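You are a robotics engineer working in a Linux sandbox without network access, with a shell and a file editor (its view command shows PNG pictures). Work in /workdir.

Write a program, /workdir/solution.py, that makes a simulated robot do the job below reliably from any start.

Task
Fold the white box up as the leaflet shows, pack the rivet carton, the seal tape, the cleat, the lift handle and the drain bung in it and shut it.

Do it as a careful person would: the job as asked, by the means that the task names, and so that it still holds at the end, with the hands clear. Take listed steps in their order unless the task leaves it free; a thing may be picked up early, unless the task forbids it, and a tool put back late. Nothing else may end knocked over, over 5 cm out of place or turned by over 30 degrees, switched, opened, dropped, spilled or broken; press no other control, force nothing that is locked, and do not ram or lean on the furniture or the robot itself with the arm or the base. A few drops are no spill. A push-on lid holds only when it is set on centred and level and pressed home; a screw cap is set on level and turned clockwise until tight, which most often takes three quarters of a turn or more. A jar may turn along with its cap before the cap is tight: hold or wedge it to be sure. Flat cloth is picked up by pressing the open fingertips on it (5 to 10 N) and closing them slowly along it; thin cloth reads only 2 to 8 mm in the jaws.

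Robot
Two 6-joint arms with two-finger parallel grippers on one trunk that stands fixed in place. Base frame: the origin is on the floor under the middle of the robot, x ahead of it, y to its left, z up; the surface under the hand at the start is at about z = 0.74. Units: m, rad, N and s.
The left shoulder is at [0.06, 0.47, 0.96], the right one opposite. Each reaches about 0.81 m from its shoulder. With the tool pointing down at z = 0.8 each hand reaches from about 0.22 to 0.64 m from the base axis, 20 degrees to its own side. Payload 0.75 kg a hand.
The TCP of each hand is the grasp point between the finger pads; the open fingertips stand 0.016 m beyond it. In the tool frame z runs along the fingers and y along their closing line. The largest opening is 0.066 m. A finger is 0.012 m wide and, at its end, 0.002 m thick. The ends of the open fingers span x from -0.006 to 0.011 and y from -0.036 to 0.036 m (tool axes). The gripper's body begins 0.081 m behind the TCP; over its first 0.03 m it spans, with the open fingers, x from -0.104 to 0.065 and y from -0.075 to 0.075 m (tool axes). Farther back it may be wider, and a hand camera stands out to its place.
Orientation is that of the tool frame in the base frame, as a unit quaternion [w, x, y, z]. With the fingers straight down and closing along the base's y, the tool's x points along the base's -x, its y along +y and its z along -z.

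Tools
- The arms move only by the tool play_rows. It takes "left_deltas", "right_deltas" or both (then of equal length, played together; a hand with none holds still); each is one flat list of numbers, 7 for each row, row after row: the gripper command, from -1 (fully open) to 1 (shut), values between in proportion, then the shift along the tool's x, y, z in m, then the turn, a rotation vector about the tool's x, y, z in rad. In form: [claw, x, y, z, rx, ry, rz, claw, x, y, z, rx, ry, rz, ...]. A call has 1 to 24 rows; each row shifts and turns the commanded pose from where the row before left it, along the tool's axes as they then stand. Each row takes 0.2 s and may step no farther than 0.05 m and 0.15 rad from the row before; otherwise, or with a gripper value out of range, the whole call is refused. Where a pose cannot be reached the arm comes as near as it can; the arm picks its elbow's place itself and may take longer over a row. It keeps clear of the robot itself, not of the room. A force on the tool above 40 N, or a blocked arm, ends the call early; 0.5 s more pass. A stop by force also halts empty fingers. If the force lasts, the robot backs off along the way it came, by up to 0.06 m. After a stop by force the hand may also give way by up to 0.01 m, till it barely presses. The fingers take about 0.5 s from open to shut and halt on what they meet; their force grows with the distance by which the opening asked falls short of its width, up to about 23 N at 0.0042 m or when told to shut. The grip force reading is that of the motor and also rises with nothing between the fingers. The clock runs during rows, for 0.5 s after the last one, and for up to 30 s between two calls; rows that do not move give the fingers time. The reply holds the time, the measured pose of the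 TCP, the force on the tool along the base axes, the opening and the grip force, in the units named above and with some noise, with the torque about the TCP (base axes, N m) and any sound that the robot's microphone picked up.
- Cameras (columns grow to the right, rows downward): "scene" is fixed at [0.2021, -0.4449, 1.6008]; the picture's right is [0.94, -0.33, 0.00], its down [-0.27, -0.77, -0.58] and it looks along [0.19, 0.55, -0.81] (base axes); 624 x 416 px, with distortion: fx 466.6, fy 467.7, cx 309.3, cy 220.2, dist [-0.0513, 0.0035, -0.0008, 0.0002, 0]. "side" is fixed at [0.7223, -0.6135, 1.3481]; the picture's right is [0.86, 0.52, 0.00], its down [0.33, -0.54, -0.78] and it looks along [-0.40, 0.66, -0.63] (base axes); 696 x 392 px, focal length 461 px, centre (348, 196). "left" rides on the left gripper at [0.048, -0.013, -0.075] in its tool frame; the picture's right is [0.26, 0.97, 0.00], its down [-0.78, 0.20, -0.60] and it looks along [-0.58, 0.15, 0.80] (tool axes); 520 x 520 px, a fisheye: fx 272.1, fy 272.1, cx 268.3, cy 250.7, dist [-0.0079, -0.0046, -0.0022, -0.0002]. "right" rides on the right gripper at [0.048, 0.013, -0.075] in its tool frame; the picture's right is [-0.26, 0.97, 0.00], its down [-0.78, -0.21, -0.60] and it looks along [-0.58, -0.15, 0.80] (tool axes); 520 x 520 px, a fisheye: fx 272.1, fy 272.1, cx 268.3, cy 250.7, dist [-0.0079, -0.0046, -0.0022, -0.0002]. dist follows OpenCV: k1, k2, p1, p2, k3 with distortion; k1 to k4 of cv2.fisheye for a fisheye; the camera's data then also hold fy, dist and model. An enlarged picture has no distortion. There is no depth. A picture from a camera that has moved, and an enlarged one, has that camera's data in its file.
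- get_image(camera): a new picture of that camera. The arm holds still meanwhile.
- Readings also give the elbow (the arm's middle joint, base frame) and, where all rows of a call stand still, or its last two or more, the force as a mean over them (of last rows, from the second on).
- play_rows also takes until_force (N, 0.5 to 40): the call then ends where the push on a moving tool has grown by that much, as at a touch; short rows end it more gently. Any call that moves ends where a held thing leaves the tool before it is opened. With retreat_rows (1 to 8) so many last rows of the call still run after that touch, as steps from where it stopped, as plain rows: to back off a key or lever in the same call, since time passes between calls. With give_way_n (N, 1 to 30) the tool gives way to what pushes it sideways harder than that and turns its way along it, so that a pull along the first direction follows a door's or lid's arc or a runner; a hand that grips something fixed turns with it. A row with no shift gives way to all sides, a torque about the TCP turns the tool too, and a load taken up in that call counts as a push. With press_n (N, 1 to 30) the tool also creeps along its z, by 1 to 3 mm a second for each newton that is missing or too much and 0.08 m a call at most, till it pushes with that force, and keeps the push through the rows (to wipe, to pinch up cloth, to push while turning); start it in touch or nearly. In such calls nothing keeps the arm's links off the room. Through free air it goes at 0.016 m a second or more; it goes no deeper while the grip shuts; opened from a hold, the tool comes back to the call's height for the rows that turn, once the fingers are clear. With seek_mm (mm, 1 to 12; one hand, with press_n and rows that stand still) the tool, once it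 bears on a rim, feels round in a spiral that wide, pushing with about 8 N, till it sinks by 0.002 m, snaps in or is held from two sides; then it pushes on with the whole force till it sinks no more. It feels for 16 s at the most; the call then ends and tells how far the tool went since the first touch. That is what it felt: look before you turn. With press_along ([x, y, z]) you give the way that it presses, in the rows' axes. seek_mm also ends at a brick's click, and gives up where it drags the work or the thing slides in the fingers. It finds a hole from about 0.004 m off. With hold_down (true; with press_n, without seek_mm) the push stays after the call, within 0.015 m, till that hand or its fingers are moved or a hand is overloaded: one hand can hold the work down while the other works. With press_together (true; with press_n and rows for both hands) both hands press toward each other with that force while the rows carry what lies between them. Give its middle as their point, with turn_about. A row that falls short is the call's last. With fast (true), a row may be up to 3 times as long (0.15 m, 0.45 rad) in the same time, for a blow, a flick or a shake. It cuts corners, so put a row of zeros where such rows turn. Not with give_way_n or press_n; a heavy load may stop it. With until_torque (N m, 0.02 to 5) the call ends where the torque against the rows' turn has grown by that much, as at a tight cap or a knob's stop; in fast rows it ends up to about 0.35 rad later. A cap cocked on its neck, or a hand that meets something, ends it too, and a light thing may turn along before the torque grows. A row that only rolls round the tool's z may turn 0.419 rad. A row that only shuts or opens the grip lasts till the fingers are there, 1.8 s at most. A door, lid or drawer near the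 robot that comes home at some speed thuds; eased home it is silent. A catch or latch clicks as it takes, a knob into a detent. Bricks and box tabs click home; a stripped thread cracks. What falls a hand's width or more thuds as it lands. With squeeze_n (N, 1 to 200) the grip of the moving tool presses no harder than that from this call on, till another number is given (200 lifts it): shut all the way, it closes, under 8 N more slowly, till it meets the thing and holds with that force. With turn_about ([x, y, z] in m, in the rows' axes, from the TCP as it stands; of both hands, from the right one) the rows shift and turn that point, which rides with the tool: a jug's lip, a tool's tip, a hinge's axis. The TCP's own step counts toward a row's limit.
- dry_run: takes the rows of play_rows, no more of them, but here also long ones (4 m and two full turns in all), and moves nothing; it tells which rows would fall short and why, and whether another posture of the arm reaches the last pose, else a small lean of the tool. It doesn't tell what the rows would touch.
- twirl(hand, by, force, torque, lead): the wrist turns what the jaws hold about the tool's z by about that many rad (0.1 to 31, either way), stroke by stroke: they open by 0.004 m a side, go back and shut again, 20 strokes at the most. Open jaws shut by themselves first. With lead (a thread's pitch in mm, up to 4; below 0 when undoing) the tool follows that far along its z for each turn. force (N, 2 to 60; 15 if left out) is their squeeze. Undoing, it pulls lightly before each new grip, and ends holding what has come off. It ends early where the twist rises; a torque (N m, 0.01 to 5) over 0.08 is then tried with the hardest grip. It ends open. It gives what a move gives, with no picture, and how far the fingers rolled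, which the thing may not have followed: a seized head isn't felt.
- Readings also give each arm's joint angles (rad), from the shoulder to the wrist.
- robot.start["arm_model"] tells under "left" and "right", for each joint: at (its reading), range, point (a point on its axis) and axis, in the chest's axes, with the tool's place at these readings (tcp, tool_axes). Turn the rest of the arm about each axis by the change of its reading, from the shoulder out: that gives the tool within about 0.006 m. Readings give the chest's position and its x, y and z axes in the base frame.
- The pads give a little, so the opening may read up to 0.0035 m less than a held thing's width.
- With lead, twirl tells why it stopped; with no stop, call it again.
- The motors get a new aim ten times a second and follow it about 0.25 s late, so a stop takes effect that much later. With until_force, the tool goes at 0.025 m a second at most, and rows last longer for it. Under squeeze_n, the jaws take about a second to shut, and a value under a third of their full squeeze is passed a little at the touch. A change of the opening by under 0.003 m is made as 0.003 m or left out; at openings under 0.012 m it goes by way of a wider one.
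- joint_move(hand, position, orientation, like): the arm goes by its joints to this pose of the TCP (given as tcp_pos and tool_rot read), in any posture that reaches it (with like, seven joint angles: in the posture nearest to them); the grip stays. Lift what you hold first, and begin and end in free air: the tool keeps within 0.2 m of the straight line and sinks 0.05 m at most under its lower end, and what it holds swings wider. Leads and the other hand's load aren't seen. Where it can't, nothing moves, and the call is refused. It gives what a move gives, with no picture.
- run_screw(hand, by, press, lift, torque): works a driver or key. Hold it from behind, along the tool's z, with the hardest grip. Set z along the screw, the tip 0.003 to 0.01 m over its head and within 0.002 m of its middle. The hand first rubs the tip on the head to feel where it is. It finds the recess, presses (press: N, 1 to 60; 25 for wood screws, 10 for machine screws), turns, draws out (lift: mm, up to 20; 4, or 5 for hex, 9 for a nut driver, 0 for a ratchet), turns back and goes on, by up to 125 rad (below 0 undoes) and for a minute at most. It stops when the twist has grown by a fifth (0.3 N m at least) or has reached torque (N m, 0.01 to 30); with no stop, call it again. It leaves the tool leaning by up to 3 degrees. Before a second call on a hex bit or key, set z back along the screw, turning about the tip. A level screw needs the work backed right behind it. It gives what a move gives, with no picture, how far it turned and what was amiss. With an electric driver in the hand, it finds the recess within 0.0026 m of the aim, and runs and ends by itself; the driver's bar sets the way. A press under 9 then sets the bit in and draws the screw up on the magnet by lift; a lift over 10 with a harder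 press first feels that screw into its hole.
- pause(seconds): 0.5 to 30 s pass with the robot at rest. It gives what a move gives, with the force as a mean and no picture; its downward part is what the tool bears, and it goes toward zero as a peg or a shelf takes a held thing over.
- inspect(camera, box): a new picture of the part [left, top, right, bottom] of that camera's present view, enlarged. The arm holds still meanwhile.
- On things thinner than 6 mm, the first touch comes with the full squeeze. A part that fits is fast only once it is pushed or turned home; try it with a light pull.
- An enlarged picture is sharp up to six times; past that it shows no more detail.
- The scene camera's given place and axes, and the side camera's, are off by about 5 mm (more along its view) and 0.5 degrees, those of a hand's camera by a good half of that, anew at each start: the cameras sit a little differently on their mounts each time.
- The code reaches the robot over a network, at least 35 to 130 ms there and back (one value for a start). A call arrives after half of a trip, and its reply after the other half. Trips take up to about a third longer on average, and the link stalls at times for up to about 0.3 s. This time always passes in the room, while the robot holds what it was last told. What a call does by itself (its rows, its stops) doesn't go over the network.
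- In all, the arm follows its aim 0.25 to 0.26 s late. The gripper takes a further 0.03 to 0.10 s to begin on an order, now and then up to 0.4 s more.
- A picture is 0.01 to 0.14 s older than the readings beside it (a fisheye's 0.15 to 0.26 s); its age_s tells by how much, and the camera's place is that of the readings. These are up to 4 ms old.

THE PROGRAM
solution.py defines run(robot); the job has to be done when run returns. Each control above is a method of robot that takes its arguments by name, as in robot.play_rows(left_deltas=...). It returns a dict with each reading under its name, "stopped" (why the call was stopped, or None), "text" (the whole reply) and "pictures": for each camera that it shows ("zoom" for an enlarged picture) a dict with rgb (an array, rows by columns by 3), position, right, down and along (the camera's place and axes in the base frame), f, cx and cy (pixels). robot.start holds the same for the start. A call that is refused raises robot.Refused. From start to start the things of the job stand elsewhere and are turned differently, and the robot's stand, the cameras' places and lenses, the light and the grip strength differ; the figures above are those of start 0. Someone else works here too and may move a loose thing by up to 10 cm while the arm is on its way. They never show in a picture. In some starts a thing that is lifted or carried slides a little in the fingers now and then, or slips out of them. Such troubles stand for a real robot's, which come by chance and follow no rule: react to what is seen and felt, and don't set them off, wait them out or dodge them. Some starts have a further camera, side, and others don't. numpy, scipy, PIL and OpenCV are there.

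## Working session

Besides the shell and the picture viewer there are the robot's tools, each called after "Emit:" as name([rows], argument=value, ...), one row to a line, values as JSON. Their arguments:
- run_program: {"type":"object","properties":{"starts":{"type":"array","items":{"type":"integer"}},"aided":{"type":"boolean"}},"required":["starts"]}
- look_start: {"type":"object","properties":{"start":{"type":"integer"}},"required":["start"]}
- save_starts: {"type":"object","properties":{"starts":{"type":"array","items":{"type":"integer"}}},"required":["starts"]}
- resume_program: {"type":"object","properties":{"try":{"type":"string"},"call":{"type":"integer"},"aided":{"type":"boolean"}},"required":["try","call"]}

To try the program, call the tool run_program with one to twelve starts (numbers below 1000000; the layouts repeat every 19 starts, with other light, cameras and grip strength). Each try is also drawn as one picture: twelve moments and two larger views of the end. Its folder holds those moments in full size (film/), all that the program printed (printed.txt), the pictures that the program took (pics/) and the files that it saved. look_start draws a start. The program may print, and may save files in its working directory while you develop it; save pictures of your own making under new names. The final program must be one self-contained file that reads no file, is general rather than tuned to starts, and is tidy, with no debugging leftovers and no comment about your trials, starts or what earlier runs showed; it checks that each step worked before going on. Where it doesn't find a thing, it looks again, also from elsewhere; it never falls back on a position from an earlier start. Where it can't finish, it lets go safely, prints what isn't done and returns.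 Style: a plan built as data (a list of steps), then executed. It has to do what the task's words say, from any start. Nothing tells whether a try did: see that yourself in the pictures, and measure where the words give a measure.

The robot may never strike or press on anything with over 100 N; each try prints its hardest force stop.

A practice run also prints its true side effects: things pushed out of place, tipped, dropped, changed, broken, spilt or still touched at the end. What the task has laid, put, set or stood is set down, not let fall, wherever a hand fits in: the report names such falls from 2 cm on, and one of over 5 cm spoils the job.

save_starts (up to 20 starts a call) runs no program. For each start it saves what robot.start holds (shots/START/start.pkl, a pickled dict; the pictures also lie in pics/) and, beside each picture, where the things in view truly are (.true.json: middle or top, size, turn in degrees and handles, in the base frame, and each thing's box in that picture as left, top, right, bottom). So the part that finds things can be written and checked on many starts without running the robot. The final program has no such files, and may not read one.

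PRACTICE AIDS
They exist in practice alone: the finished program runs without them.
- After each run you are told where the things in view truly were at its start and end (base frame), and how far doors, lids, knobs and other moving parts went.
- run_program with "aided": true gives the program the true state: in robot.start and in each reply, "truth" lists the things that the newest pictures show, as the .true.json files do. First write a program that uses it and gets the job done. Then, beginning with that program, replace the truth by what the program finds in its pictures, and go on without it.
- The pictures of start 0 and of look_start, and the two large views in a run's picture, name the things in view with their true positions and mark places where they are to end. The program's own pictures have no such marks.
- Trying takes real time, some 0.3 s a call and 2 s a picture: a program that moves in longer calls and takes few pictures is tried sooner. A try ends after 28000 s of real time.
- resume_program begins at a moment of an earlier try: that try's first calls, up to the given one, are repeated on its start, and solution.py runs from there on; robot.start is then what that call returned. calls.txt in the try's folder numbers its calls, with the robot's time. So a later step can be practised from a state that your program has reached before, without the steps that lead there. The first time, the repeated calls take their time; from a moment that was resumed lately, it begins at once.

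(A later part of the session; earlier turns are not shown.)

Emit:
run_program(starts=[8], aided=true)

```text
start 8: the program ran to its end; ended at 141 s after 89 calls; force stops 0; side effects: none; picture: runs/007_start8/film.png
truly, at the start (base frame, m): white box middle [0.414, 0.066, 0.741], turned -7.0 degrees; rivet carton middle [0.511, -0.313, 0.75], turned 100.0 degrees; white box inside top [0.415, 0.068, 0.743], turned -7.0 degrees; seal tape middle [0.511, -0.202, 0.749], turned 89.0 degrees; cleat middle [0.635, -0.118, 0.749], turned 175.0 degrees; lift handle middle [0.582, -0.198, 0.75], turned 102.0 degrees; drain bung middle [0.419, -0.19, 0.75], turned 17.0 degrees; lamp rocker middle [0.37, -0.38, 0.759], turned -87.0 degrees; voltmeter middle [0.455, -0.395, 0.754], turned -86.0 degrees; lamp rocker middle [0.37, -0.436, 0.759], turned -94.0 degrees; cube relay middle [0.53, -0.405, 0.758], turned -85.0 degrees; power outlet barrel middle [0.455, -0.47, 0.76], turned -90.0 degrees; lamp rocker middle [0.37, -0.492, 0.759], turned -88.0 degrees; white box left side middle [0.289, 0.081, 0.741], turned to 0.0 degrees (shut 90.0, open 0.0); cube relay middle [0.53, -0.471, 0.758], turned -93.0 degrees; white box left front ear middle [0.277, -0.021, 0.741], turned to -0.0 degrees (shut 90.0, open 0.0)
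truly, at the end (base frame, m): white box middle [0.417, 0.065, 0.742], turned -7.0 degrees; rivet carton middle [0.511, -0.313, 0.75], turned 100.0 degrees; white box inside top [0.417, 0.066, 0.743], turned -7.0 degrees; seal tape middle [0.511, -0.202, 0.749], turned 89.0 degrees; cleat middle [0.635, -0.118, 0.749], turned 175.0 degrees; lift handle middle [0.582, -0.198, 0.75], turned 102.0 degrees; drain bung middle [0.419, -0.19, 0.75], turned 17.0 degrees; lamp rocker middle [0.37, -0.38, 0.759], turned -87.0 degrees; lamp rocker middle [0.37, -0.436, 0.759], turned -94.0 degrees; voltmeter middle [0.455, -0.395, 0.754], turned -86.0 degrees; lamp rocker middle [0.37, -0.492, 0.759], turned -88.0 degrees; white box inner wall middle [0.399, -0.091, 0.742], turned to 0.1 degrees (shut 90.0, open 0.0); cube relay middle [0.53, -0.405, 0.758], turned -85.0 degrees; white box left lid wing middle [0.325, 0.277, 0.742], turned to 0.0 degrees (shut 90.0, open 0.0); white box wall top middle [0.402, -0.064, 0.742], turned to -0.1 degrees (shut 90.0, open 0.0); horn rocker middle [0.37, -0.548, 0.759], turned -92.0 degrees
truly, parts that move: white box left side turns from 90 (shut) to 0 (open) degrees: 0 at the start, 0 to 0 on the way, 0 at the end; white box left front ear turns from 90 (shut) to 0 (open) degrees: -0 at the start, -0 to -0 on the way, 0 at the end; white box inner wall turns from 90 (shut) to 0 (open) degrees: -0 at the start, -0 to 0.2 on the way, 0.1 at the end; white box left lid wing turns from 90 (shut) to 0 (open) degrees: 0 at the start, 0 to 0 on the way, 0 at the end; white box wall top turns from 90 (shut) to 0 (open) degrees: -0 at the start, -0.2 to -0 on the way, -0.1 at the end; white box back wall turns from 90 (shut) to 0 (open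) degrees: -0 at the start, -0 to -0 on the way, -0 at the end; white box lid turns from 90 (shut) to 0 (open) degrees: 0 at the start, 0 to 0 on the way, 0 at the end; white box left back ear turns from 90 (shut) to 0 (open) degrees: 0 at the start, 0 to 0 on the way, 0 at the end
rim [ 1.9 -1.1  0.4] [-4.32, -0.87, 26.89]
(-6, 0, -18) right [   0.3 -140.6    4.1] err [ 0.3 -0.6  1.1] [0.1 0.2 0.3] trim [ 1.9 -1.1  0.4] [4.96, 3.97, 23.54]
(0, 6, -18) right [   0.4 -140.9    4.2] err [ 0.3 -0.9  1.2] [0.1 0.3 0.1] trim [ 1.9 -1.1  0.4] [-2.1, -5.07, 23.59]
(0, -6, -18) right [   0.2 -141.3    4.1] err [-0.  -1.3  1.1] [-0.3  0.2  0.1] trim [ 1.9 -1.1  0.4] [2.97, 7.12, 22.05]
(0, 0, -18) right [   0.2 -141.2    4.1] err [ 0.1 -1.2  1.1] [-0.4  0.   0.2] trim [ 1.9 -1.1  0.4] [1.0, 0.87, 21.64]
(0, 0, -6) right [   0.3 -141.3    4.4] err [ 0.2 -1.3  1.4] [-0.2  0.2  0.2] trim [ 1.9 -1.1  0.4] [-2.39, -1.92, 16.05]
(0, 0, 0) right [   0.7 -140.8    4.5] err [ 0.6 -0.9  1.5] [-0.   0.1  0.3] trim [ 1.9 -1.1  0.4] [-3.85, -4.56, 11.28]
up right [   1.3 -141.4   49.3] err [ 1.1 -1.5 -3.7] [-0.3  0.1  0. ] trim [ 1.9 -1.1  0.4] [0.1, 1.2, -3.8]
== snap 89 end t=141.4
                                                                                                                                                                                                                                                                                                                                                                                                                                                                                                                                                                                                                                                                                                                                                                                                                                                                                                                                                                                                                                                                                                                                                                                                                                                                   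                                                                                                                                                                                                                                                                                                                                                                                             .
```

```bash
cd /workdir; sed -i "s/' ' \* 1600/' ' * 2500/" dev/devtools.py; grep -v '^   *\.$' runs/007_start8/printed.txt | sed 's/trim \[[^]]*\]//' | cut -c1-250
```

```text
0.8030651211738586 ['scene', 'side', 'left', 'left', 'left', 'left', 'left', 'left', 'right', 'right', 'right', 'right', 'right', 'right'] [409.6  67.4] -6.895135668185777
== snap 29 surveyed t=45.6
arrive left [-1.2 18.8 17.6] err [-1.4 -1.  -2.4] [-0.   0.2 -0.1]  [-0.4, 0.0, 1.1]
settled left [ 1.  20.6 21.3] err [1.1 0.4 1.3] [-0.1 -0.1 -0.5]  [5.4, -6.1, -2.4]
10 left [-0.  22.1 11.6] err [0.2 2.1 1.6] [ 0.2  0.  -0.4]  [-0.8, 1.6, 2.1]
6 left [ 0.  22.2  8.1] err [0.3 2.2 2.1] [ 0.2  0.  -0.4]  [-0.2, 1.1, 0.7]
3 left [-0.1 22.2  4.9] err [0.2 2.2 1.9] [ 0.2  0.  -0.4]  [-0.8, -0.5, 2.1]
(0, 0, -3) left [ 0.1 21.9  3.8] err [0.3 1.9 0.8] [ 0.1  0.1 -0.3]  [0.18, 0.61, 5.1]
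(0, 0, -6) left [ 0.1 21.9  3.7] err [0.3 1.9 0.7] [ 0.1  0.1 -0.3]  [-0.47, 2.12, 8.84]
(0, 0, -12) left [ 0.1 21.8  3.7] err [0.3 1.7 0.7] [ 0.2  0.3 -0.2]  [-1.16, 2.52, 14.78]
(0, 0, -18) left [ 0.1 21.7  3.6] err [0.3 1.7 0.6] [-0.   0.4 -0. ]  [0.15, 1.28, 19.79]
(6, 0, -18) left [ 0.3 21.8  3.6] err [0.5 1.7 0.6] [ 0.2  0.2 -0.2]  [-7.24, 5.38, 21.79]
(-6, 0, -18) left [-0.1 21.8  3.8] err [0.2 1.7 0.8] [-0.1  0.7  0.3]  [5.99, -2.03, 17.82]
(0, 6, -18) left [-0.9 22.8  3.9] err [-0.5  2.9  0.9] [ 0.6  0.4 -0.6]  [1.43, -3.9, 18.71]
(0, -6, -18) left [-0.4 22.1  3.8] err [-0.2  2.1  0.8] [-0.   0.7  0. ]  [-3.73, 7.59, 23.89]
(0, 0, -18) left [-0.4 22.1  3.8] err [-0.2  2.1  0.8] [-0.   0.7  0. ]  [0.98, -0.34, 23.47]
(0, 0, -6) left [-0.5 22.1  4. ] err [-0.3  2.1  1. ] [ 0.1  0.7 -0.1]  [-2.54, 3.09, 9.82]
(0, 0, 0) left [-0.4 22.1  4. ] err [-0.1  2.2  1. ] [ 0.2  0.5 -0.1]  [-2.87, 3.76, 6.62]
up left [ 1.7 20.2 52.1] err [ 1.7 -0.  -0.9] [-0.   0.4 -0.1]  [-0.1, 0.4, -2.9]
arrive left [ 0.1 20.5 21.2] err [0.2 0.5 1.2] [ 0.2  0.1 -0. ]  [-1.9, 2.8, 2.7]
settled left [ 0.4 20.  19.6] err [ 0.4 -0.1 -0.4] [ 0.3  0.1 -0.2]  [-3.2, 3.0, 3.0]
10 left [-0.2 18.7 11.4] err [-0.4 -1.3  1.4] [-0.4  0.1 -0.3]  [-1.8, 2.0, 2.8]
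6 left [ 0.1 18.6  7.9] err [-0.  -1.4  1.9] [-0.3 -0.  -0.2]  [-3.3, 3.8, 5.8]
3 left [ 1.7 17.1  7.7] err [ 1.4 -3.1  4.7] [-0.8 -0.2 -0.3]  [-4.0, 3.9, 6.8]
(0, 0, -3) left [ 2.2 16.5  7.7] err [ 1.8 -3.8  4.7] [-0.7 -0.4 -0.4]  [-3.53, 3.54, 10.04]
(0, 0, -6) left [ 2.6 16.2  7.6] err [ 2.1 -4.   4.6] [-0.5 -0.3 -0.3]  [-3.61, 3.73, 12.53]
(0, 0, -12) left [ 3.  16.1  7.6] err [ 2.5 -4.2  4.6] [-0.4 -0.3 -0.3]  [-2.01, 2.56, 16.29]
(0, 0, -18) left [ 3.2 16.   7.4] err [ 2.7 -4.3  4.4] [-0.4 -0.6 -0.2]  [-3.8, 4.68, 24.81]
(6, 0, -18) left [ 3.2 16.1  7.3] err [ 2.7 -4.3  4.3] [ 0.2 -1.1 -0.2]  [-6.0, 2.69, 22.25]
(-6, 0, -18) left [ 2.8 16.   7.6] err [ 2.3 -4.3  4.6] [-0.5 -0.4 -0.7]  [3.17, -0.5, 19.62]
(0, 6, -18) left [ 2.9 16.2  7.4] err [ 2.4 -4.1  4.4] [-0.  -1.2 -0.4]  [-3.28, 0.25, 25.24]
(0, -6, -18) left [ 2.9 16.1  7.5] err [ 2.4 -4.3  4.5] [-0.5 -0.3 -0.5]  [-1.73, 3.94, 19.38]
(0, 0, -18) left [ 3.  16.   7.3] err [ 2.5 -4.3  4.3] [-0.5 -0.6 -0.6]  [-4.78, 5.64, 25.27]
(0, 0, -6) left [ 3.6 15.6  7.5] err [ 3.1 -4.8  4.5] [-0.5 -0.6 -0.4]  [-2.9, 3.12, 12.07]
(0, 0, 0) left [ 3.6 15.6  7.7] err [ 3.  -4.8  4.7] [-0.7 -0.5 -0.6]  [-1.29, 1.86, 5.55]
up left [-0.2 18.8 53.2] err [-0.3 -1.2  0.2] [-0.3  0.3 -0.1]  [2.5, -2.0, -4.3]
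arrive right [  -2.9 -141.7   19.3] err [-3.1 -1.4 -0.7] [-0.1  0.   0. ]  [1.4, 0.9, 1.6]
settled right [   0.7 -142.    17.8] err [ 0.5 -2.  -2.2] [-0.3 -0.1 -0. ]  [3.4, 4.4, -2.4]
10 right [  -0.3 -142.4    6.7] err [-0.6 -2.4 -3.3] [-0.3  0.3  0.2]  [-0.7, 0.3, 1.3]
6 right [  -0.4 -142.1    4.8] err [-0.6 -2.1 -1.2] [-0.3  0.2  0.2]  [-1.3, -1.2, 5.0]
3 right [   0.5 -141.3    4.7] err [ 0.3 -1.3  1.7] [-0.1 -0.1  0.3]  [-3.0, -2.1, 7.2]
(0, 0, -3) right [   0.7 -141.     4.6] err [ 0.6 -1.   1.6] [-0.  -0.2  0.1]  [-1.64, -1.66, 10.97]
(0, 0, -6) right [   0.6 -141.     4.6] err [ 0.5 -1.   1.6] [0.1 0.1 0.2]  [-2.01, -2.12, 13.13]
(0, 0, -12) right [   0.4 -140.8    4.4] err [ 0.3 -0.9  1.4] [-0.1  0.3  0.3]  [-1.02, -0.25, 17.37]
(0, 0, -18) right [   0.4 -140.7    4.3] err [ 0.3 -0.8  1.3] [-0.1  0.3  0.3]  [1.71, 2.69, 21.24]
(6, 0, -18) right [   0.7 -140.9    4.2] err [ 0.6 -0.9  1.2] [-0.1 -0.1  0.5]  [-4.32, -0.87, 26.89]
(-6, 0, -18) right [   0.3 -140.6    4.1] err [ 0.3 -0.6  1.1] [0.1 0.2 0.3]  [4.96, 3.97, 23.54]
(0, 6, -18) right [   0.4 -140.9    4.2] err [ 0.3 -0.9  1.2] [0.1 0.3 0.1]  [-2.1, -5.07, 23.59]
(0, -6, -18) right [   0.2 -141.3    4.1] err [-0.  -1.3  1.1] [-0.3  0.2  0.1]  [2.97, 7.12, 22.05]
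(0, 0, -18) right [   0.2 -141.2    4.1] err [ 0.1 -1.2  1.1] [-0.4  0.   0.2]  [1.0, 0.87, 21.64]
(0, 0, -6) right [   0.3 -141.3    4.4] err [ 0.2 -1.3  1.4] [-0.2  0.2  0.2]  [-2.39, -1.92, 16.05]
(0, 0, 0) right [   0.7 -140.8    4.5] err [ 0.6 -0.9  1.5] [-0.   0.1  0.3]  [-3.85, -4.56, 11.28]
up right [   1.3 -141.4   49.3] err [ 1.1 -1.5 -3.7] [-0.3  0.1  0. ]  [0.1, 1.2, -3.8]
== snap 89 end t=141.4
```

```bash
cd /workdir; sed -i 's/TIP = pose(\[0.003, 0.0, 0.0155\]/TIP = pose([0.003, 0.0, 0.016]/' dev/rig.py
python3 - <<'EOF'
s=open('dev/devtools.py').read()
s=s.replace("; print(' ' * 2500 + '.')","").replace("class Spy:","import builtins\n_out = open('out.txt', 'w')\ndef print(*a): builtins.print(*a, file=_out, flush=True)\nclass Spy:")
open('dev/devtools.py','w').write(s)
EOF
cat > dev/t_top.py <<'EOF'
exec(open('dev/base.py').read()+open('dev/vision.py').read())
import pickle,json,time,sys
sys.path.insert(0,'dev')
from mont import mont
ims=[]
ids=[0,3,4,8,9,11,14,15]
for i in ids:
    s=pickle.load(open(f'shots/{i}/start.pkl','rb'))
    c=Camera(s['pictures']['scene'])
    Y,X=np.meshgrid(np.arange(0.7,-0.5,-0.0025),np.arange(0.9,0.05,-0.0025))
    im=sample(c.rgb[:,:,::-1].copy(),c.project(np.stack([X,Y,X*0+.74],-1)))
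    def pp(x,y): return (int((0.7-y)/.0025),int((0.9-x)/.0025))
    for x in np.arange(.1,.9,.1):
        for y in np.arange(-.4,.7,.1): cv2.circle(im,pp(x,y),3 if abs(y)<.01 and abs(x-.4)<.01 else 1,(255,0,0),-1)
    for z in (0.833,0.79):
      for p in c.on_plane(c.project([[0.19,y,z] for y in np.arange(-.6,.61,.02)]),.74): cv2.circle(im,pp(*p[:2]),1,(0,0,255),-1)
    ims.append(im)
mont(ims,4,340,names=[str(i) for i in ids])
EOF
python3 dev/t_top.py
```

```text
(no output)
```

View /workdir/pics/a.png

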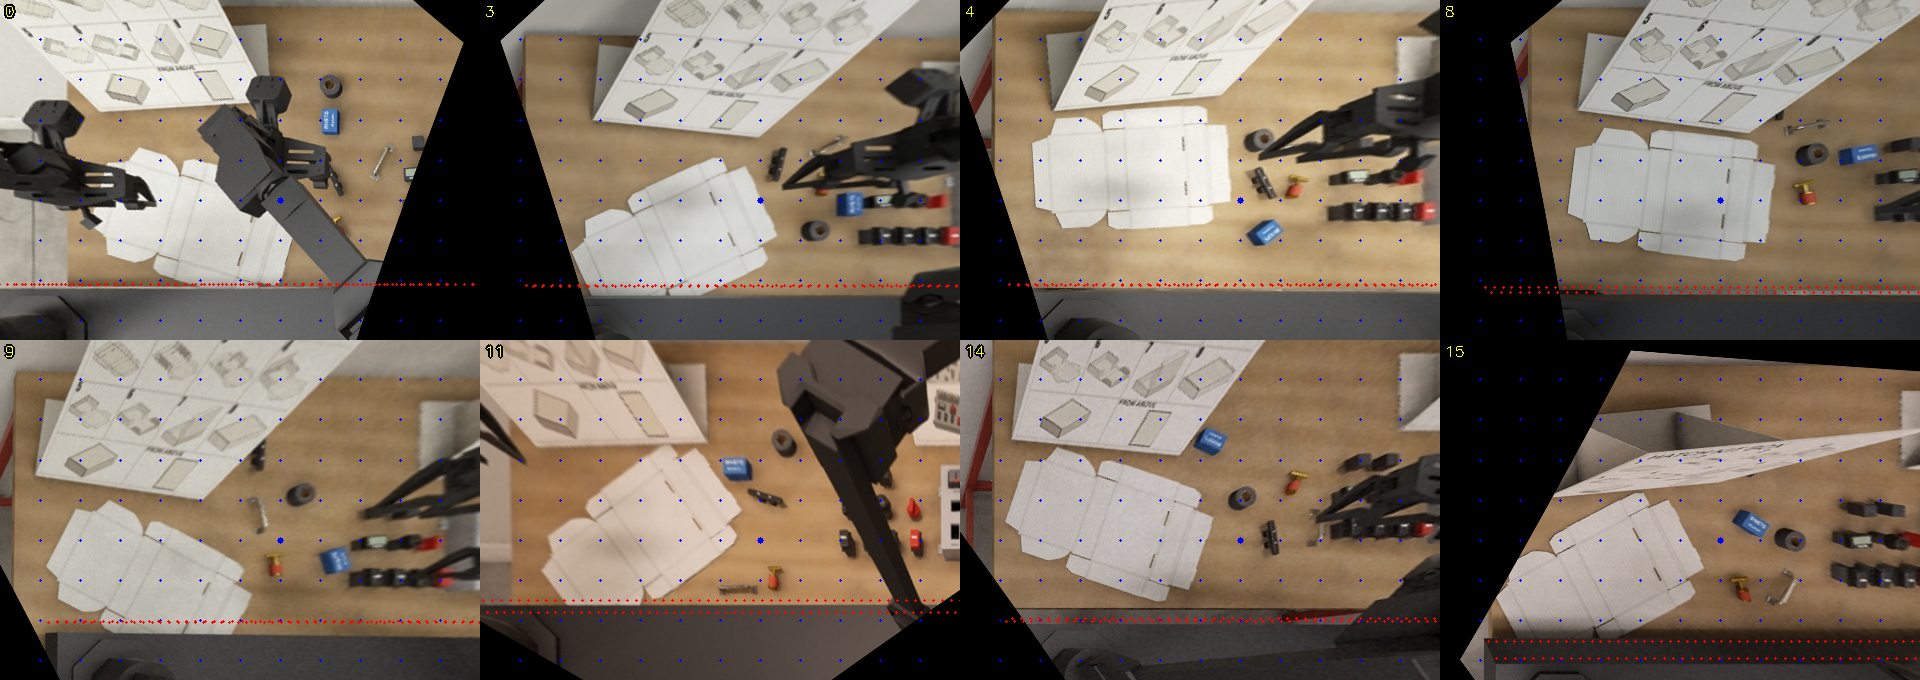

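```bash
cd /workdir
cat >> dev/job.py <<'EOF'


def by_finger(goal, side):
    """The same goal, but for the tip of one finger (the one on that side of the closing line)."""
    return goal.but(-side * goal.gap / 2 * goal.r[:, 1])
EOF
cat >> dev/devtools.py <<'EOF'
def show(tag, *hands):
    rig = JOB.rig
    print(rig.robot.n, tag, *[f"| {h[0]} {JOB.local(h)} e{(rig.tip(h)[:3,3]-rig.goal[h].p)@rz(JOB.box.yaw)*1000} F{np.array(rig.reply.get(h+'_mean force',rig.reply[h+'_ft_force']))@rz(JOB.box.yaw)} g{rig.gap(h)*1000:.1f}" for h in hands or HANDS])
def peek(u=0, v=0, r=0.2, cams=('scene',), w=20):
    for c in cams: JOB.rig.look(c, JOB.box.t[:3, 3] + rz(JOB.box.yaw) @ [u, v, w] / 1000, r) if r else JOB.rig.look(c)
    print('    pic', JOB.rig.robot.n, truth_line())
EOF
cat > dev/e4.py <<'EOF'
def experiment(j):
    rig=j.rig
    hold=j.at(30,-55,3,lean(50,85),x=level(180),gap=0)
    def edge(a,r=49.5,f=0,dw=0,ln=10):
        a=np.radians(a)
        return by_finger(j.at(-101.5-r*np.cos(a),20,0.3+r*np.sin(a)+dw,lean(ln,0),y=level(0),gap=OPEN,push=(f*np.cos(a),0,-f*np.sin(a))),-1)
    print(np.degrees(rig.joints_for('right',hold)),np.degrees(rig.joints_for('left',edge(0))))
    rig.move(speed=.2,right=[hold.but([0,0,.06]),hold.but([0,0,.015])],left=[edge(0,56,dw=80),edge(0,56,dw=12)])
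    rig.settle('left'); show('above')
    rig.move(speed=.03,right=hold.but(push=(0,0,-12)),left=edge(0,56,dw=-1.5)); show('down'); peek(-110,0,.1)
    rig.move(speed=.03,left=[edge(0,49.5,dw=-1),edge(0,49.5,7)],rest=2); show('pushed'); peek(-110,0,.1)
    snap('pushed')
    for a in (10,20,30,45,60):
        rig.move(speed=.03,left=edge(a,49.5,6),rest=2); show(a,'left'); peek(-110,0,.1)
    rig.move(speed=.03,left=[edge(60,49.5,0),edge(55,75)],rest=2); show(a); peek(-110,0,.1)
    rig.robot.pause(seconds=5); peek(0,0,.2)
EOF
python3 dev/mk.py e4 007 29
```

```text
(no output)
```

Emit:
resume_program(try="007_start8", call=29, aided=true)

```text
start 8: the program ran to its end; ended at 71 s after 23 calls; force stops 0; side effects: kit box is still touched; picture: runs/008_start8/film.png
truly, at the start (base frame, m): white box middle [0.414, 0.066, 0.741], turned -7.0 degrees; rivet carton middle [0.511, -0.313, 0.75], turned 100.0 degrees; white box inside top [0.415, 0.068, 0.743], turned -7.0 degrees; seal tape middle [0.511, -0.202, 0.749], turned 89.0 degrees; cleat middle [0.635, -0.118, 0.749], turned 175.0 degrees; lift handle middle [0.582, -0.198, 0.75], turned 102.0 degrees; drain bung middle [0.419, -0.19, 0.75], turned 17.0 degrees; lamp rocker middle [0.37, -0.38, 0.759], turned -87.0 degrees; voltmeter middle [0.455, -0.395, 0.754], turned -86.0 degrees; lamp rocker middle [0.37, -0.436, 0.759], turned -94.0 degrees; cube relay middle [0.53, -0.405, 0.758], turned -85.0 degrees; power outlet barrel middle [0.455, -0.47, 0.76], turned -90.0 degrees; lamp rocker middle [0.37, -0.492, 0.759], turned -88.0 degrees; white box left side middle [0.289, 0.081, 0.741], turned to 0.0 degrees (shut 90.0, open 0.0); cube relay middle [0.53, -0.471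, 0.758], turned -93.0 degrees; white box left front ear middle [0.277, -0.021, 0.741], turned to -0.0 degrees (shut 90.0, open 0.0)
truly, at the end (base frame, m): white box middle [0.417, 0.067, 0.741], turned -7.0 degrees; rivet carton middle [0.511, -0.313, 0.75], turned 100.0 degrees; white box inside top [0.417, 0.069, 0.743], turned -7.0 degrees; seal tape middle [0.511, -0.202, 0.749], turned 89.0 degrees; cleat middle [0.635, -0.118, 0.749], turned 175.0 degrees; lift handle middle [0.582, -0.198, 0.75], turned 102.0 degrees; drain bung middle [0.419, -0.19, 0.75], turned 17.0 degrees; white box front wall middle [0.404, -0.033, 0.742], turned to 0.0 degrees (shut 90.0, open 0.0); white box wall top middle [0.401, -0.061, 0.742], turned to -0.0 degrees (shut 90.0, open 0.0); white box left side middle [0.291, 0.083, 0.741], turned to -0.0 degrees (shut 90.0, open 0.0); white box inner wall middle [0.397, -0.088, 0.742], turned to -0.0 degrees (shut 90.0, open 0.0); white box right front ear middle [0.529, -0.05, 0.742], turned to 0.0 degrees (shut 90.0, open 0.0); white box right side middle [0.542, 0.052, 0.742], turned to 0.0 degrees (shut 90.0, open 0.0); white box left back ear middle [0.304, 0.183, 0.742], turned to 0.0 degrees (shut 90.0, open 0.0); white box left front ear middle [0.279, -0.019, 0.742], turned to 0.0 degrees (shut 90.0, open 0.0); white box back wall middle [0.429, 0.168, 0.742], turned to 0.0 degrees (shut 90.0, open 0.0)
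truly, parts that move: white box left side turns from 90 (shut) to 0 (open) degrees: 0 at the start, 0 to 0 on the way, -0 at the end; white box left front ear turns from 90 (shut) to 0 (open) degrees: -0 at the start, -0 to -0 on the way, 0 at the end; white box inner wall turns from 90 (shut) to 0 (open) degrees: -0 at the start, -0 to -0 on the way, -0 at the end; white box left lid wing turns from 90 (shut) to 0 (open) degrees: 0 at the start, 0 to 0 on the way, 0 at the end; white box wall top turns from 90 (shut) to 0 (open) degrees: -0 at the start, -0 to -0 on the way, -0 at the end; white box back wall turns from 90 (shut) to 0 (open) degrees: -0 at the start, -0 to -0 on the way, 0 at the end; white box lid turns from 90 (shut) to 0 (open) degrees: 0 at the start, 0 to 0 on the way, 0 at the end; white box left back ear turns from 90 (shut) to 0 (open) degrees: 0 at the start, 0 to 0 on the way, 0 at the end
```

```bash
cd /workdir; cat runs/008*/out.txt | cut -c1-200; ls runs/008*/pics | grep png | tr '\n' ' '; tail -3 runs/008*/calls.txt; python3 dev/mont.py 3 360 $(ls runs/008*/pics/*zoom.png | head -3)
```

```text
[ 43.3  49.7  89.4  96.4  24.4 -33.7] [ 62.7  33.5 103.1 -16.   37.5 -19.3]
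34 above | l [-124.3   19.5   19.1] e[ 0.7 -0.5  1.1] F[ 2.  -4.2 -2.4] g66.0 | r [ 28.8 -54.8  14.1] e[-1.2  0.2 -3.9] F[-3.7 -2.6  2.5] g0.0
35 down | l [-125.4   21.7    5.8] e[-0.4  1.7  1.3] F[-0.3  0.8  5.4] g66.0 | r [ 29.6 -54.1   3.1] e[-0.4  0.9  0.1] F[-5.  -8.1 20. ] g0.0
    pic 36 box=[0.415, 0.067, 0.741],-7.0,0 left side=0 front wall=0 wall top=0 left back ear=0 inner wall=-0 right front ear=0 right side=0 left front ear=0 back wall=0
37 pushed | l [-108.1   19.6   10.6] e[10.4 -0.4  4.6] F[-3.2  2.7  0.8] g66.0 | r [ 31.1 -53.5   3.3] e[1.1 1.5 0.3] F[-3.2 -5.5 18.2] g0.0
    pic 38 box=[0.417, 0.067, 0.741],-7.0,0 left side=-0 front wall=0 wall top=0 left back ear=0 inner wall=-0 right front ear=0 right side=0 left front ear=0 back wall=0
== snap 38 pushed t=55.8
39 10 | l [-108.5   20.2   16.8] e[9.3 0.2 2.2] F[-0.4  0.4 -3.1] g66.0
    pic 40 box=[0.417, 0.067, 0.741],-7.0,0 left side=-0 front wall=0 wall top=0 left back ear=0 inner wall=-0 right front ear=0 right side=0 left front ear=0 back wall=0
41 20 | l [-108.5   20.9   23.4] e[7.  0.9 0.5] F[-0.8  0.  -3.3] g66.0
    pic 42 box=[0.417, 0.067, 0.741],-7.0,0 left side=-0 front wall=0 wall top=0 left back ear=0 inner wall=-0 right front ear=0 right side=0 left front ear=0 back wall=0
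43 30 | l [-105.7   23.1   29. ] e[ 6.2  3.1 -1.8] F[-0.5 -0.  -3.5] g66.0
    pic 44 box=[0.417, 0.067, 0.741],-7.0,0 front wall=0 left side=-0 wall top=-0 left back ear=0 inner wall=-0 right front ear=0 right side=0 left front ear=0 back wall=0
45 45 | l [-100.2   23.1   37.5] e[ 3.8  3.1 -3.5] F[-0.7  0.2 -3.1] g66.0
    pic 46 box=[0.417, 0.067, 0.741],-7.0,0 front wall=0 left side=-0 wall top=-0 inner wall=-0 left back ear=0 right front ear=0 right side=0 left front ear=0 back wall=0
47 60 | l [-91.4  23.1  45.7] e[ 2.3  3.1 -3.2] F[-1.2  0.2 -2.7] g66.0
    pic 48 box=[0.417, 0.067, 0.741],-7.0,0 front wall=0 left side=-0 wall top=-0 inner wall=-0 right front ear=0 left back ear=0 right side=0 left front ear=0 back wall=0
49 60 | l [-110.9   21.1   68.2] e[1.2 1.1 0.7] F[ 3.6 -4.1 -2.4] g66.0 | r [ 31.1 -53.5   3.3] e[1.1 1.5 0.3] F[-2.7 -4.4 17.2] g0.0
    pic 50 box=[0.417, 0.067, 0.741],-7.0,0 front wall=0 wall top=-0 left side=-0 inner wall=-0 right front ear=0 right side=0 left back ear=0 left front ear=0 back wall=0
    pic 52 box=[0.417, 0.067, 0.741],-7.0,0 front wall=0 wall top=-0 left side=-0 inner wall=-0 right front ear=0 right side=0 left back ear=0 left front ear=0 back wall=0
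== snap 52 end t=65.8
045_zoom.png 048_zoom.png 050_zoom.png 052_zoom.png 054_zoom.png 057_zoom.png 059_zoom.png 061_zoom.png 064_zoom.png 50 65.8 s inspect
51 71.4 s pause
52 71.5 s inspect
```

View /workdir/pics/a.png

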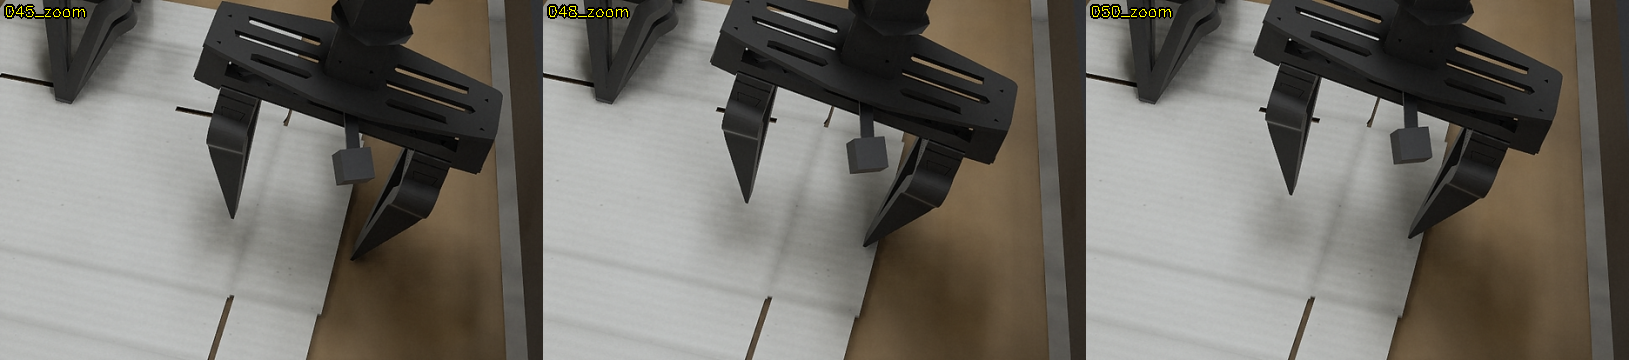

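```bash
cd /workdir; python3 - <<'EOF'
s=open('dev/devtools.py').read()
s=s.replace("    v.n = self.robot.n\n","    v.n = self.robot.n; cv2.imwrite(f'p{v.n:03d}_{name}.jpg', v.rgb[:, :, ::-1], [1, 97])\n")
open('dev/devtools.py','w').write(s)
s=open('dev/e4.py').read()
s=s.replace("dw=0,ln=10)","dw=0,ln=10,fd=0)").replace("-f*np.sin(a))","-f*np.sin(a)-fd)")
s=s.replace("left=edge(0,56,dw=-1.5))","left=edge(0,54,fd=4))").replace("[edge(0,49.5,dw=-1),edge(0,49.5,7)]","[edge(0,49.5,2,fd=6),edge(0,49.5,10,fd=6)]").replace("edge(a,49.5,6)","edge(a,49.5,8)").replace("(10,20,30,45,60)","(3,10,20,40,60)")
open('dev/e4.py','w').write(s)
EOF
python3 dev/mk.py e4 007 29
cat > dev/o.sh <<'EOF'
#!/bin/bash
# o.sh [cols h] [pic numbers...] : print the last run's output and make a montage
d=${D:-$(ls -d runs/* | tail -1)}; echo $d; [ -z "$Q" ] && cut -c1-${W:-190} $d/out.txt | sed -E 's/ [a-z ]+=-?0\b//g'
if [ $# -ge 2 ]; then c=$1; h=$2; shift 2; if [ $# -gt 0 ]; then f=$(for n in "$@"; do ls $d/p$(printf %03d $n)_*; done); else f=$(ls $d/p[0-9]*.jpg); fi; python3 dev/mont.py $c $h $f; fi
EOF
chmod +x dev/o.sh
```

```text
(no output)
```

Emit:
resume_program(try="007_start8", call=29, aided=true)

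```text
start 8: the program ran to its end; ended at 71 s after 23 calls; force stops 0; side effects: kit box is still touched; picture: runs/009_start8/film.png
truly, at the start (base frame, m): white box middle [0.414, 0.066, 0.741], turned -7.0 degrees; rivet carton middle [0.511, -0.313, 0.75], turned 100.0 degrees; white box inside top [0.415, 0.068, 0.743], turned -7.0 degrees; seal tape middle [0.511, -0.202, 0.749], turned 89.0 degrees; cleat middle [0.635, -0.118, 0.749], turned 175.0 degrees; lift handle middle [0.582, -0.198, 0.75], turned 102.0 degrees; drain bung middle [0.419, -0.19, 0.75], turned 17.0 degrees; lamp rocker middle [0.37, -0.38, 0.759], turned -87.0 degrees; voltmeter middle [0.455, -0.395, 0.754], turned -86.0 degrees; lamp rocker middle [0.37, -0.436, 0.759], turned -94.0 degrees; cube relay middle [0.53, -0.405, 0.758], turned -85.0 degrees; power outlet barrel middle [0.455, -0.47, 0.76], turned -90.0 degrees; lamp rocker middle [0.37, -0.492, 0.759], turned -88.0 degrees; white box left side middle [0.289, 0.081, 0.741], turned to 0.0 degrees (shut 90.0, open 0.0); cube relay middle [0.53, -0.471, 0.758], turned -93.0 degrees; white box left front ear middle [0.277, -0.021, 0.741], turned to -0.0 degrees (shut 90.0, open 0.0)
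truly, at the end (base frame, m): white box middle [0.417, 0.068, 0.741], turned -7.0 degrees; rivet carton middle [0.511, -0.313, 0.75], turned 100.0 degrees; white box inside top [0.418, 0.069, 0.743], turned -7.0 degrees; seal tape middle [0.511, -0.202, 0.749], turned 89.0 degrees; cleat middle [0.635, -0.118, 0.749], turned 175.0 degrees; lift handle middle [0.582, -0.198, 0.75], turned 102.0 degrees; drain bung middle [0.419, -0.19, 0.75], turned 17.0 degrees; white box front wall middle [0.405, -0.033, 0.742], turned to 0.0 degrees (shut 90.0, open 0.0); white box wall top middle [0.401, -0.061, 0.742], turned to -0.0 degrees (shut 90.0, open 0.0); white box left side middle [0.292, 0.083, 0.741], turned to -0.0 degrees (shut 90.0, open 0.0); white box inner wall middle [0.398, -0.088, 0.742], turned to -0.0 degrees (shut 90.0, open 0.0); white box right front ear middle [0.529, -0.05, 0.742], turned to 0.0 degrees (shut 90.0, open 0.0); white box right side middle [0.542, 0.052, 0.742], turned to 0.0 degrees (shut 90.0, open 0.0); white box left back ear middle [0.305, 0.183, 0.742], turned to 0.0 degrees (shut 90.0, open 0.0); white box left front ear middle [0.279, -0.018, 0.742], turned to 0.0 degrees (shut 90.0, open 0.0); white box back wall middle [0.43, 0.168, 0.741], turned to 0.0 degrees (shut 90.0, open 0.0)
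truly, parts that move: white box left side turns from 90 (shut) to 0 (open) degrees: 0 at the start, 0 to 0 on the way, -0 at the end; white box left front ear turns from 90 (shut) to 0 (open) degrees: -0 at the start, -0 to -0 on the way, 0 at the end; white box inner wall turns from 90 (shut) to 0 (open) degrees: -0 at the start, -0 to -0 on the way, -0 at the end; white box left lid wing turns from 90 (shut) to 0 (open) degrees: 0 at the start, 0 to 0 on the way, 0 at the end; white box wall top turns from 90 (shut) to 0 (open) degrees: -0 at the start, -0 to -0 on the way, -0 at the end; white box lid flap turns from 90 (shut) to 0 (open) degrees: 0 at the start, 0 to 0 on the way, 0 at the end; white box front wall turns from 90 (shut) to 0 (open) degrees: -0 at the start, -0 to -0 on the way, 0 at the end; white box left back ear turns from 90 (shut) to 0 (open) degrees: 0 at the start, 0 to 0 on the way, 0 at the end
```

```bash
cd /workdir; bash dev/o.sh 3 300
```

```text
runs/009_start8
[ 43.3  49.7  89.4  96.4  24.4 -33.7] [ 62.7  33.5 103.1 -16.   37.5 -19.3]
34 above | l [-124.9   18.6   18.1] e[ 0.1 -1.4  0.1] F[ 2.1 -3.5 -1. ] g66.0 | r [ 29.4 -54.8  14.5] e[-0.6  0.2 -3.5] F[-1.9 -2.3  1.6] g0.0
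35 down | l [-126.    23.7    5.9] e[-3.   3.7 -0.2] F[-4.   4.  10.3] g66.0 | r [ 29.5 -54.1   3.2] e[-0.5  0.9  0.2] F[-5.1 -9.  19.7] g0.0
    pic 36 box=[0.415, 0.067, 0.741],-7.0,0
37 pushed | l [-125.3   22.7    5.6] e[-6.8  2.7 -0.5] F[-18.3  13.7  20.4] g66.0 | r [ 29.9 -54.1   3. ] e[-0.1  0.9 -0. ] F[-4.7 -7.4 19.4] g0.0
    pic 38 box=[0.415, 0.067, 0.741],-7.0,0
== snap 38 pushed t=55.2
39 3 | l [-107.7   19.6   11.9] e[10.7 -0.4  3.3] F[-1.5  0.2 -2.6] g66.0
    pic 40 box=[0.417, 0.067, 0.741],-7.0,0
41 10 | l [-106.6   18.4   17.6] e[11.1 -1.6  3. ] F[-0.3 -0.6 -3.1] g66.0
    pic 42 box=[0.417, 0.067, 0.741],-7.0,0
43 20 | l [-106.1   20.5   23.8] e[9.4 0.5 0.9] F[-0.6  0.1 -3.3] g66.0
    pic 44 box=[0.417, 0.067, 0.741],-7.0,0
45 40 | l [-101.3   23.    34.2] e[ 5.6  3.  -3.6] F[-1.1 -0.2 -3.2] g66.0
    pic 46 box=[0.417, 0.067, 0.741],-7.0,0
47 60 | l [-91.7  25.   43. ] e[ 2.1  5.  -5.9] F[-0.3  0.1 -2.9] g66.0
    pic 48 box=[0.417, 0.067, 0.741],-7.0,0
49 60 | l [-111.    21.    68.1] e[1.1 1.  0.6] F[ 3.4 -3.8 -2.4] g66.0 | r [ 31.4 -53.2   3.3] e[1.4 1.8 0.3] F[-2.6 -4.4 17.2] g0.0
    pic 50 box=[0.417, 0.067, 0.741],-7.0,0
    pic 52 box=[0.417, 0.068, 0.741],-7.0,0
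== snap 52 end t=65.2
```

View /workdir/pics/a.png

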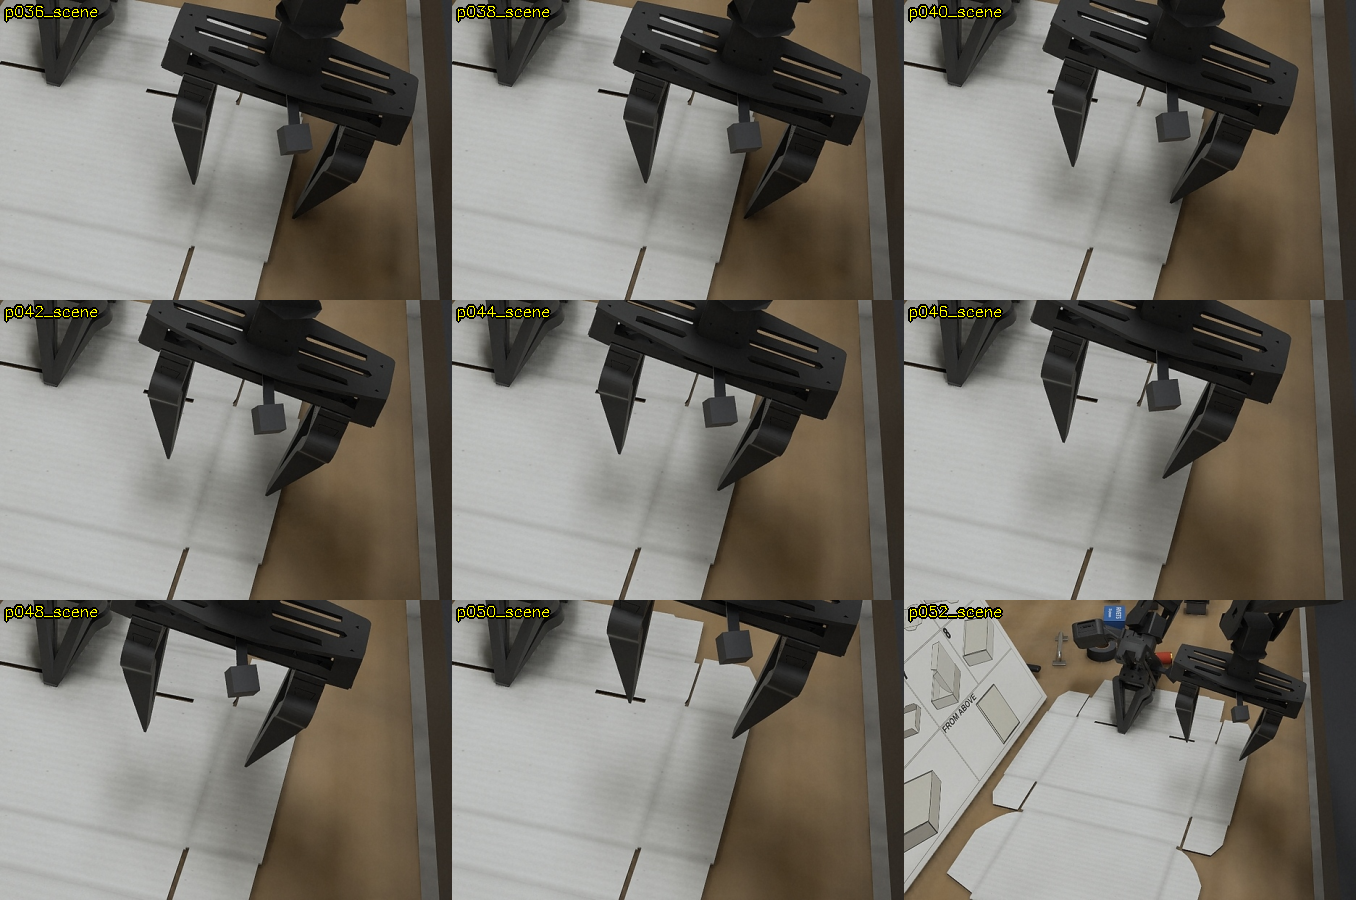

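```bash
cd /workdir; cat > dev/e5.py <<'EOF'
def experiment(j):
    rig=j.rig; rng=np.random.default_rng(int(rig.reply['left_tcp_pos'][0]*1e4))
    rig.robot.log.append(dict(kind='start',r={k:v for k,v in rig.reply.items() if k!='pictures'},aims={h:rig.aims[h].copy() for h in HANDS}))
    for k in range(24):
        g={}
        for h in HANDS:
            while True:
                hd=rng.uniform(-30,30)-15*SIDE[h]; r=rng.uniform(.33,.72)
                p=shoulder(h)*[1,1,0]+level(-SIDE[h]*rng.uniform(55,70))*r+[0,0,rng.uniform(.83,.87)]
                G=Goal(p,aim(lean(rng.uniform(0,55),-62*SIDE[h]+rng.normal(0,40)),x=level(180-62*SIDE[h]+rng.uniform(-100,100))),0)
                q=rig.joints_for(h,G)
                if q[2]>0.6 and 0.35<q[4]<2 and abs(q[3])<1.4 and abs(q[5])<2.6 and .27<(p-.12*G.r[:,2])[0]<.46: break
            g[h]=G
        h=HANDS[k//12]
        if k%12==0: rig.move(speed=.2,**PARK)
        rig.move(**{h:g[h]})
        for m in range(9):
            d=rng.normal(0,1,3); d=unit(d)*rng.choice([.002,.004,.008,.015,.025]) if m%3 else UP*rng.uniform(-.015,.015)
            G=rig.goal[h].but(d)
            if G.p[2]<.81: G=G.but([0,0,.02])
            rig.move(speed=rng.choice([.02,.05,.12]),**{h:G})
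        rig.move(rest=4,**{h:G})
EOF
python3 dev/mk.py e5
```

```text
(no output)
```

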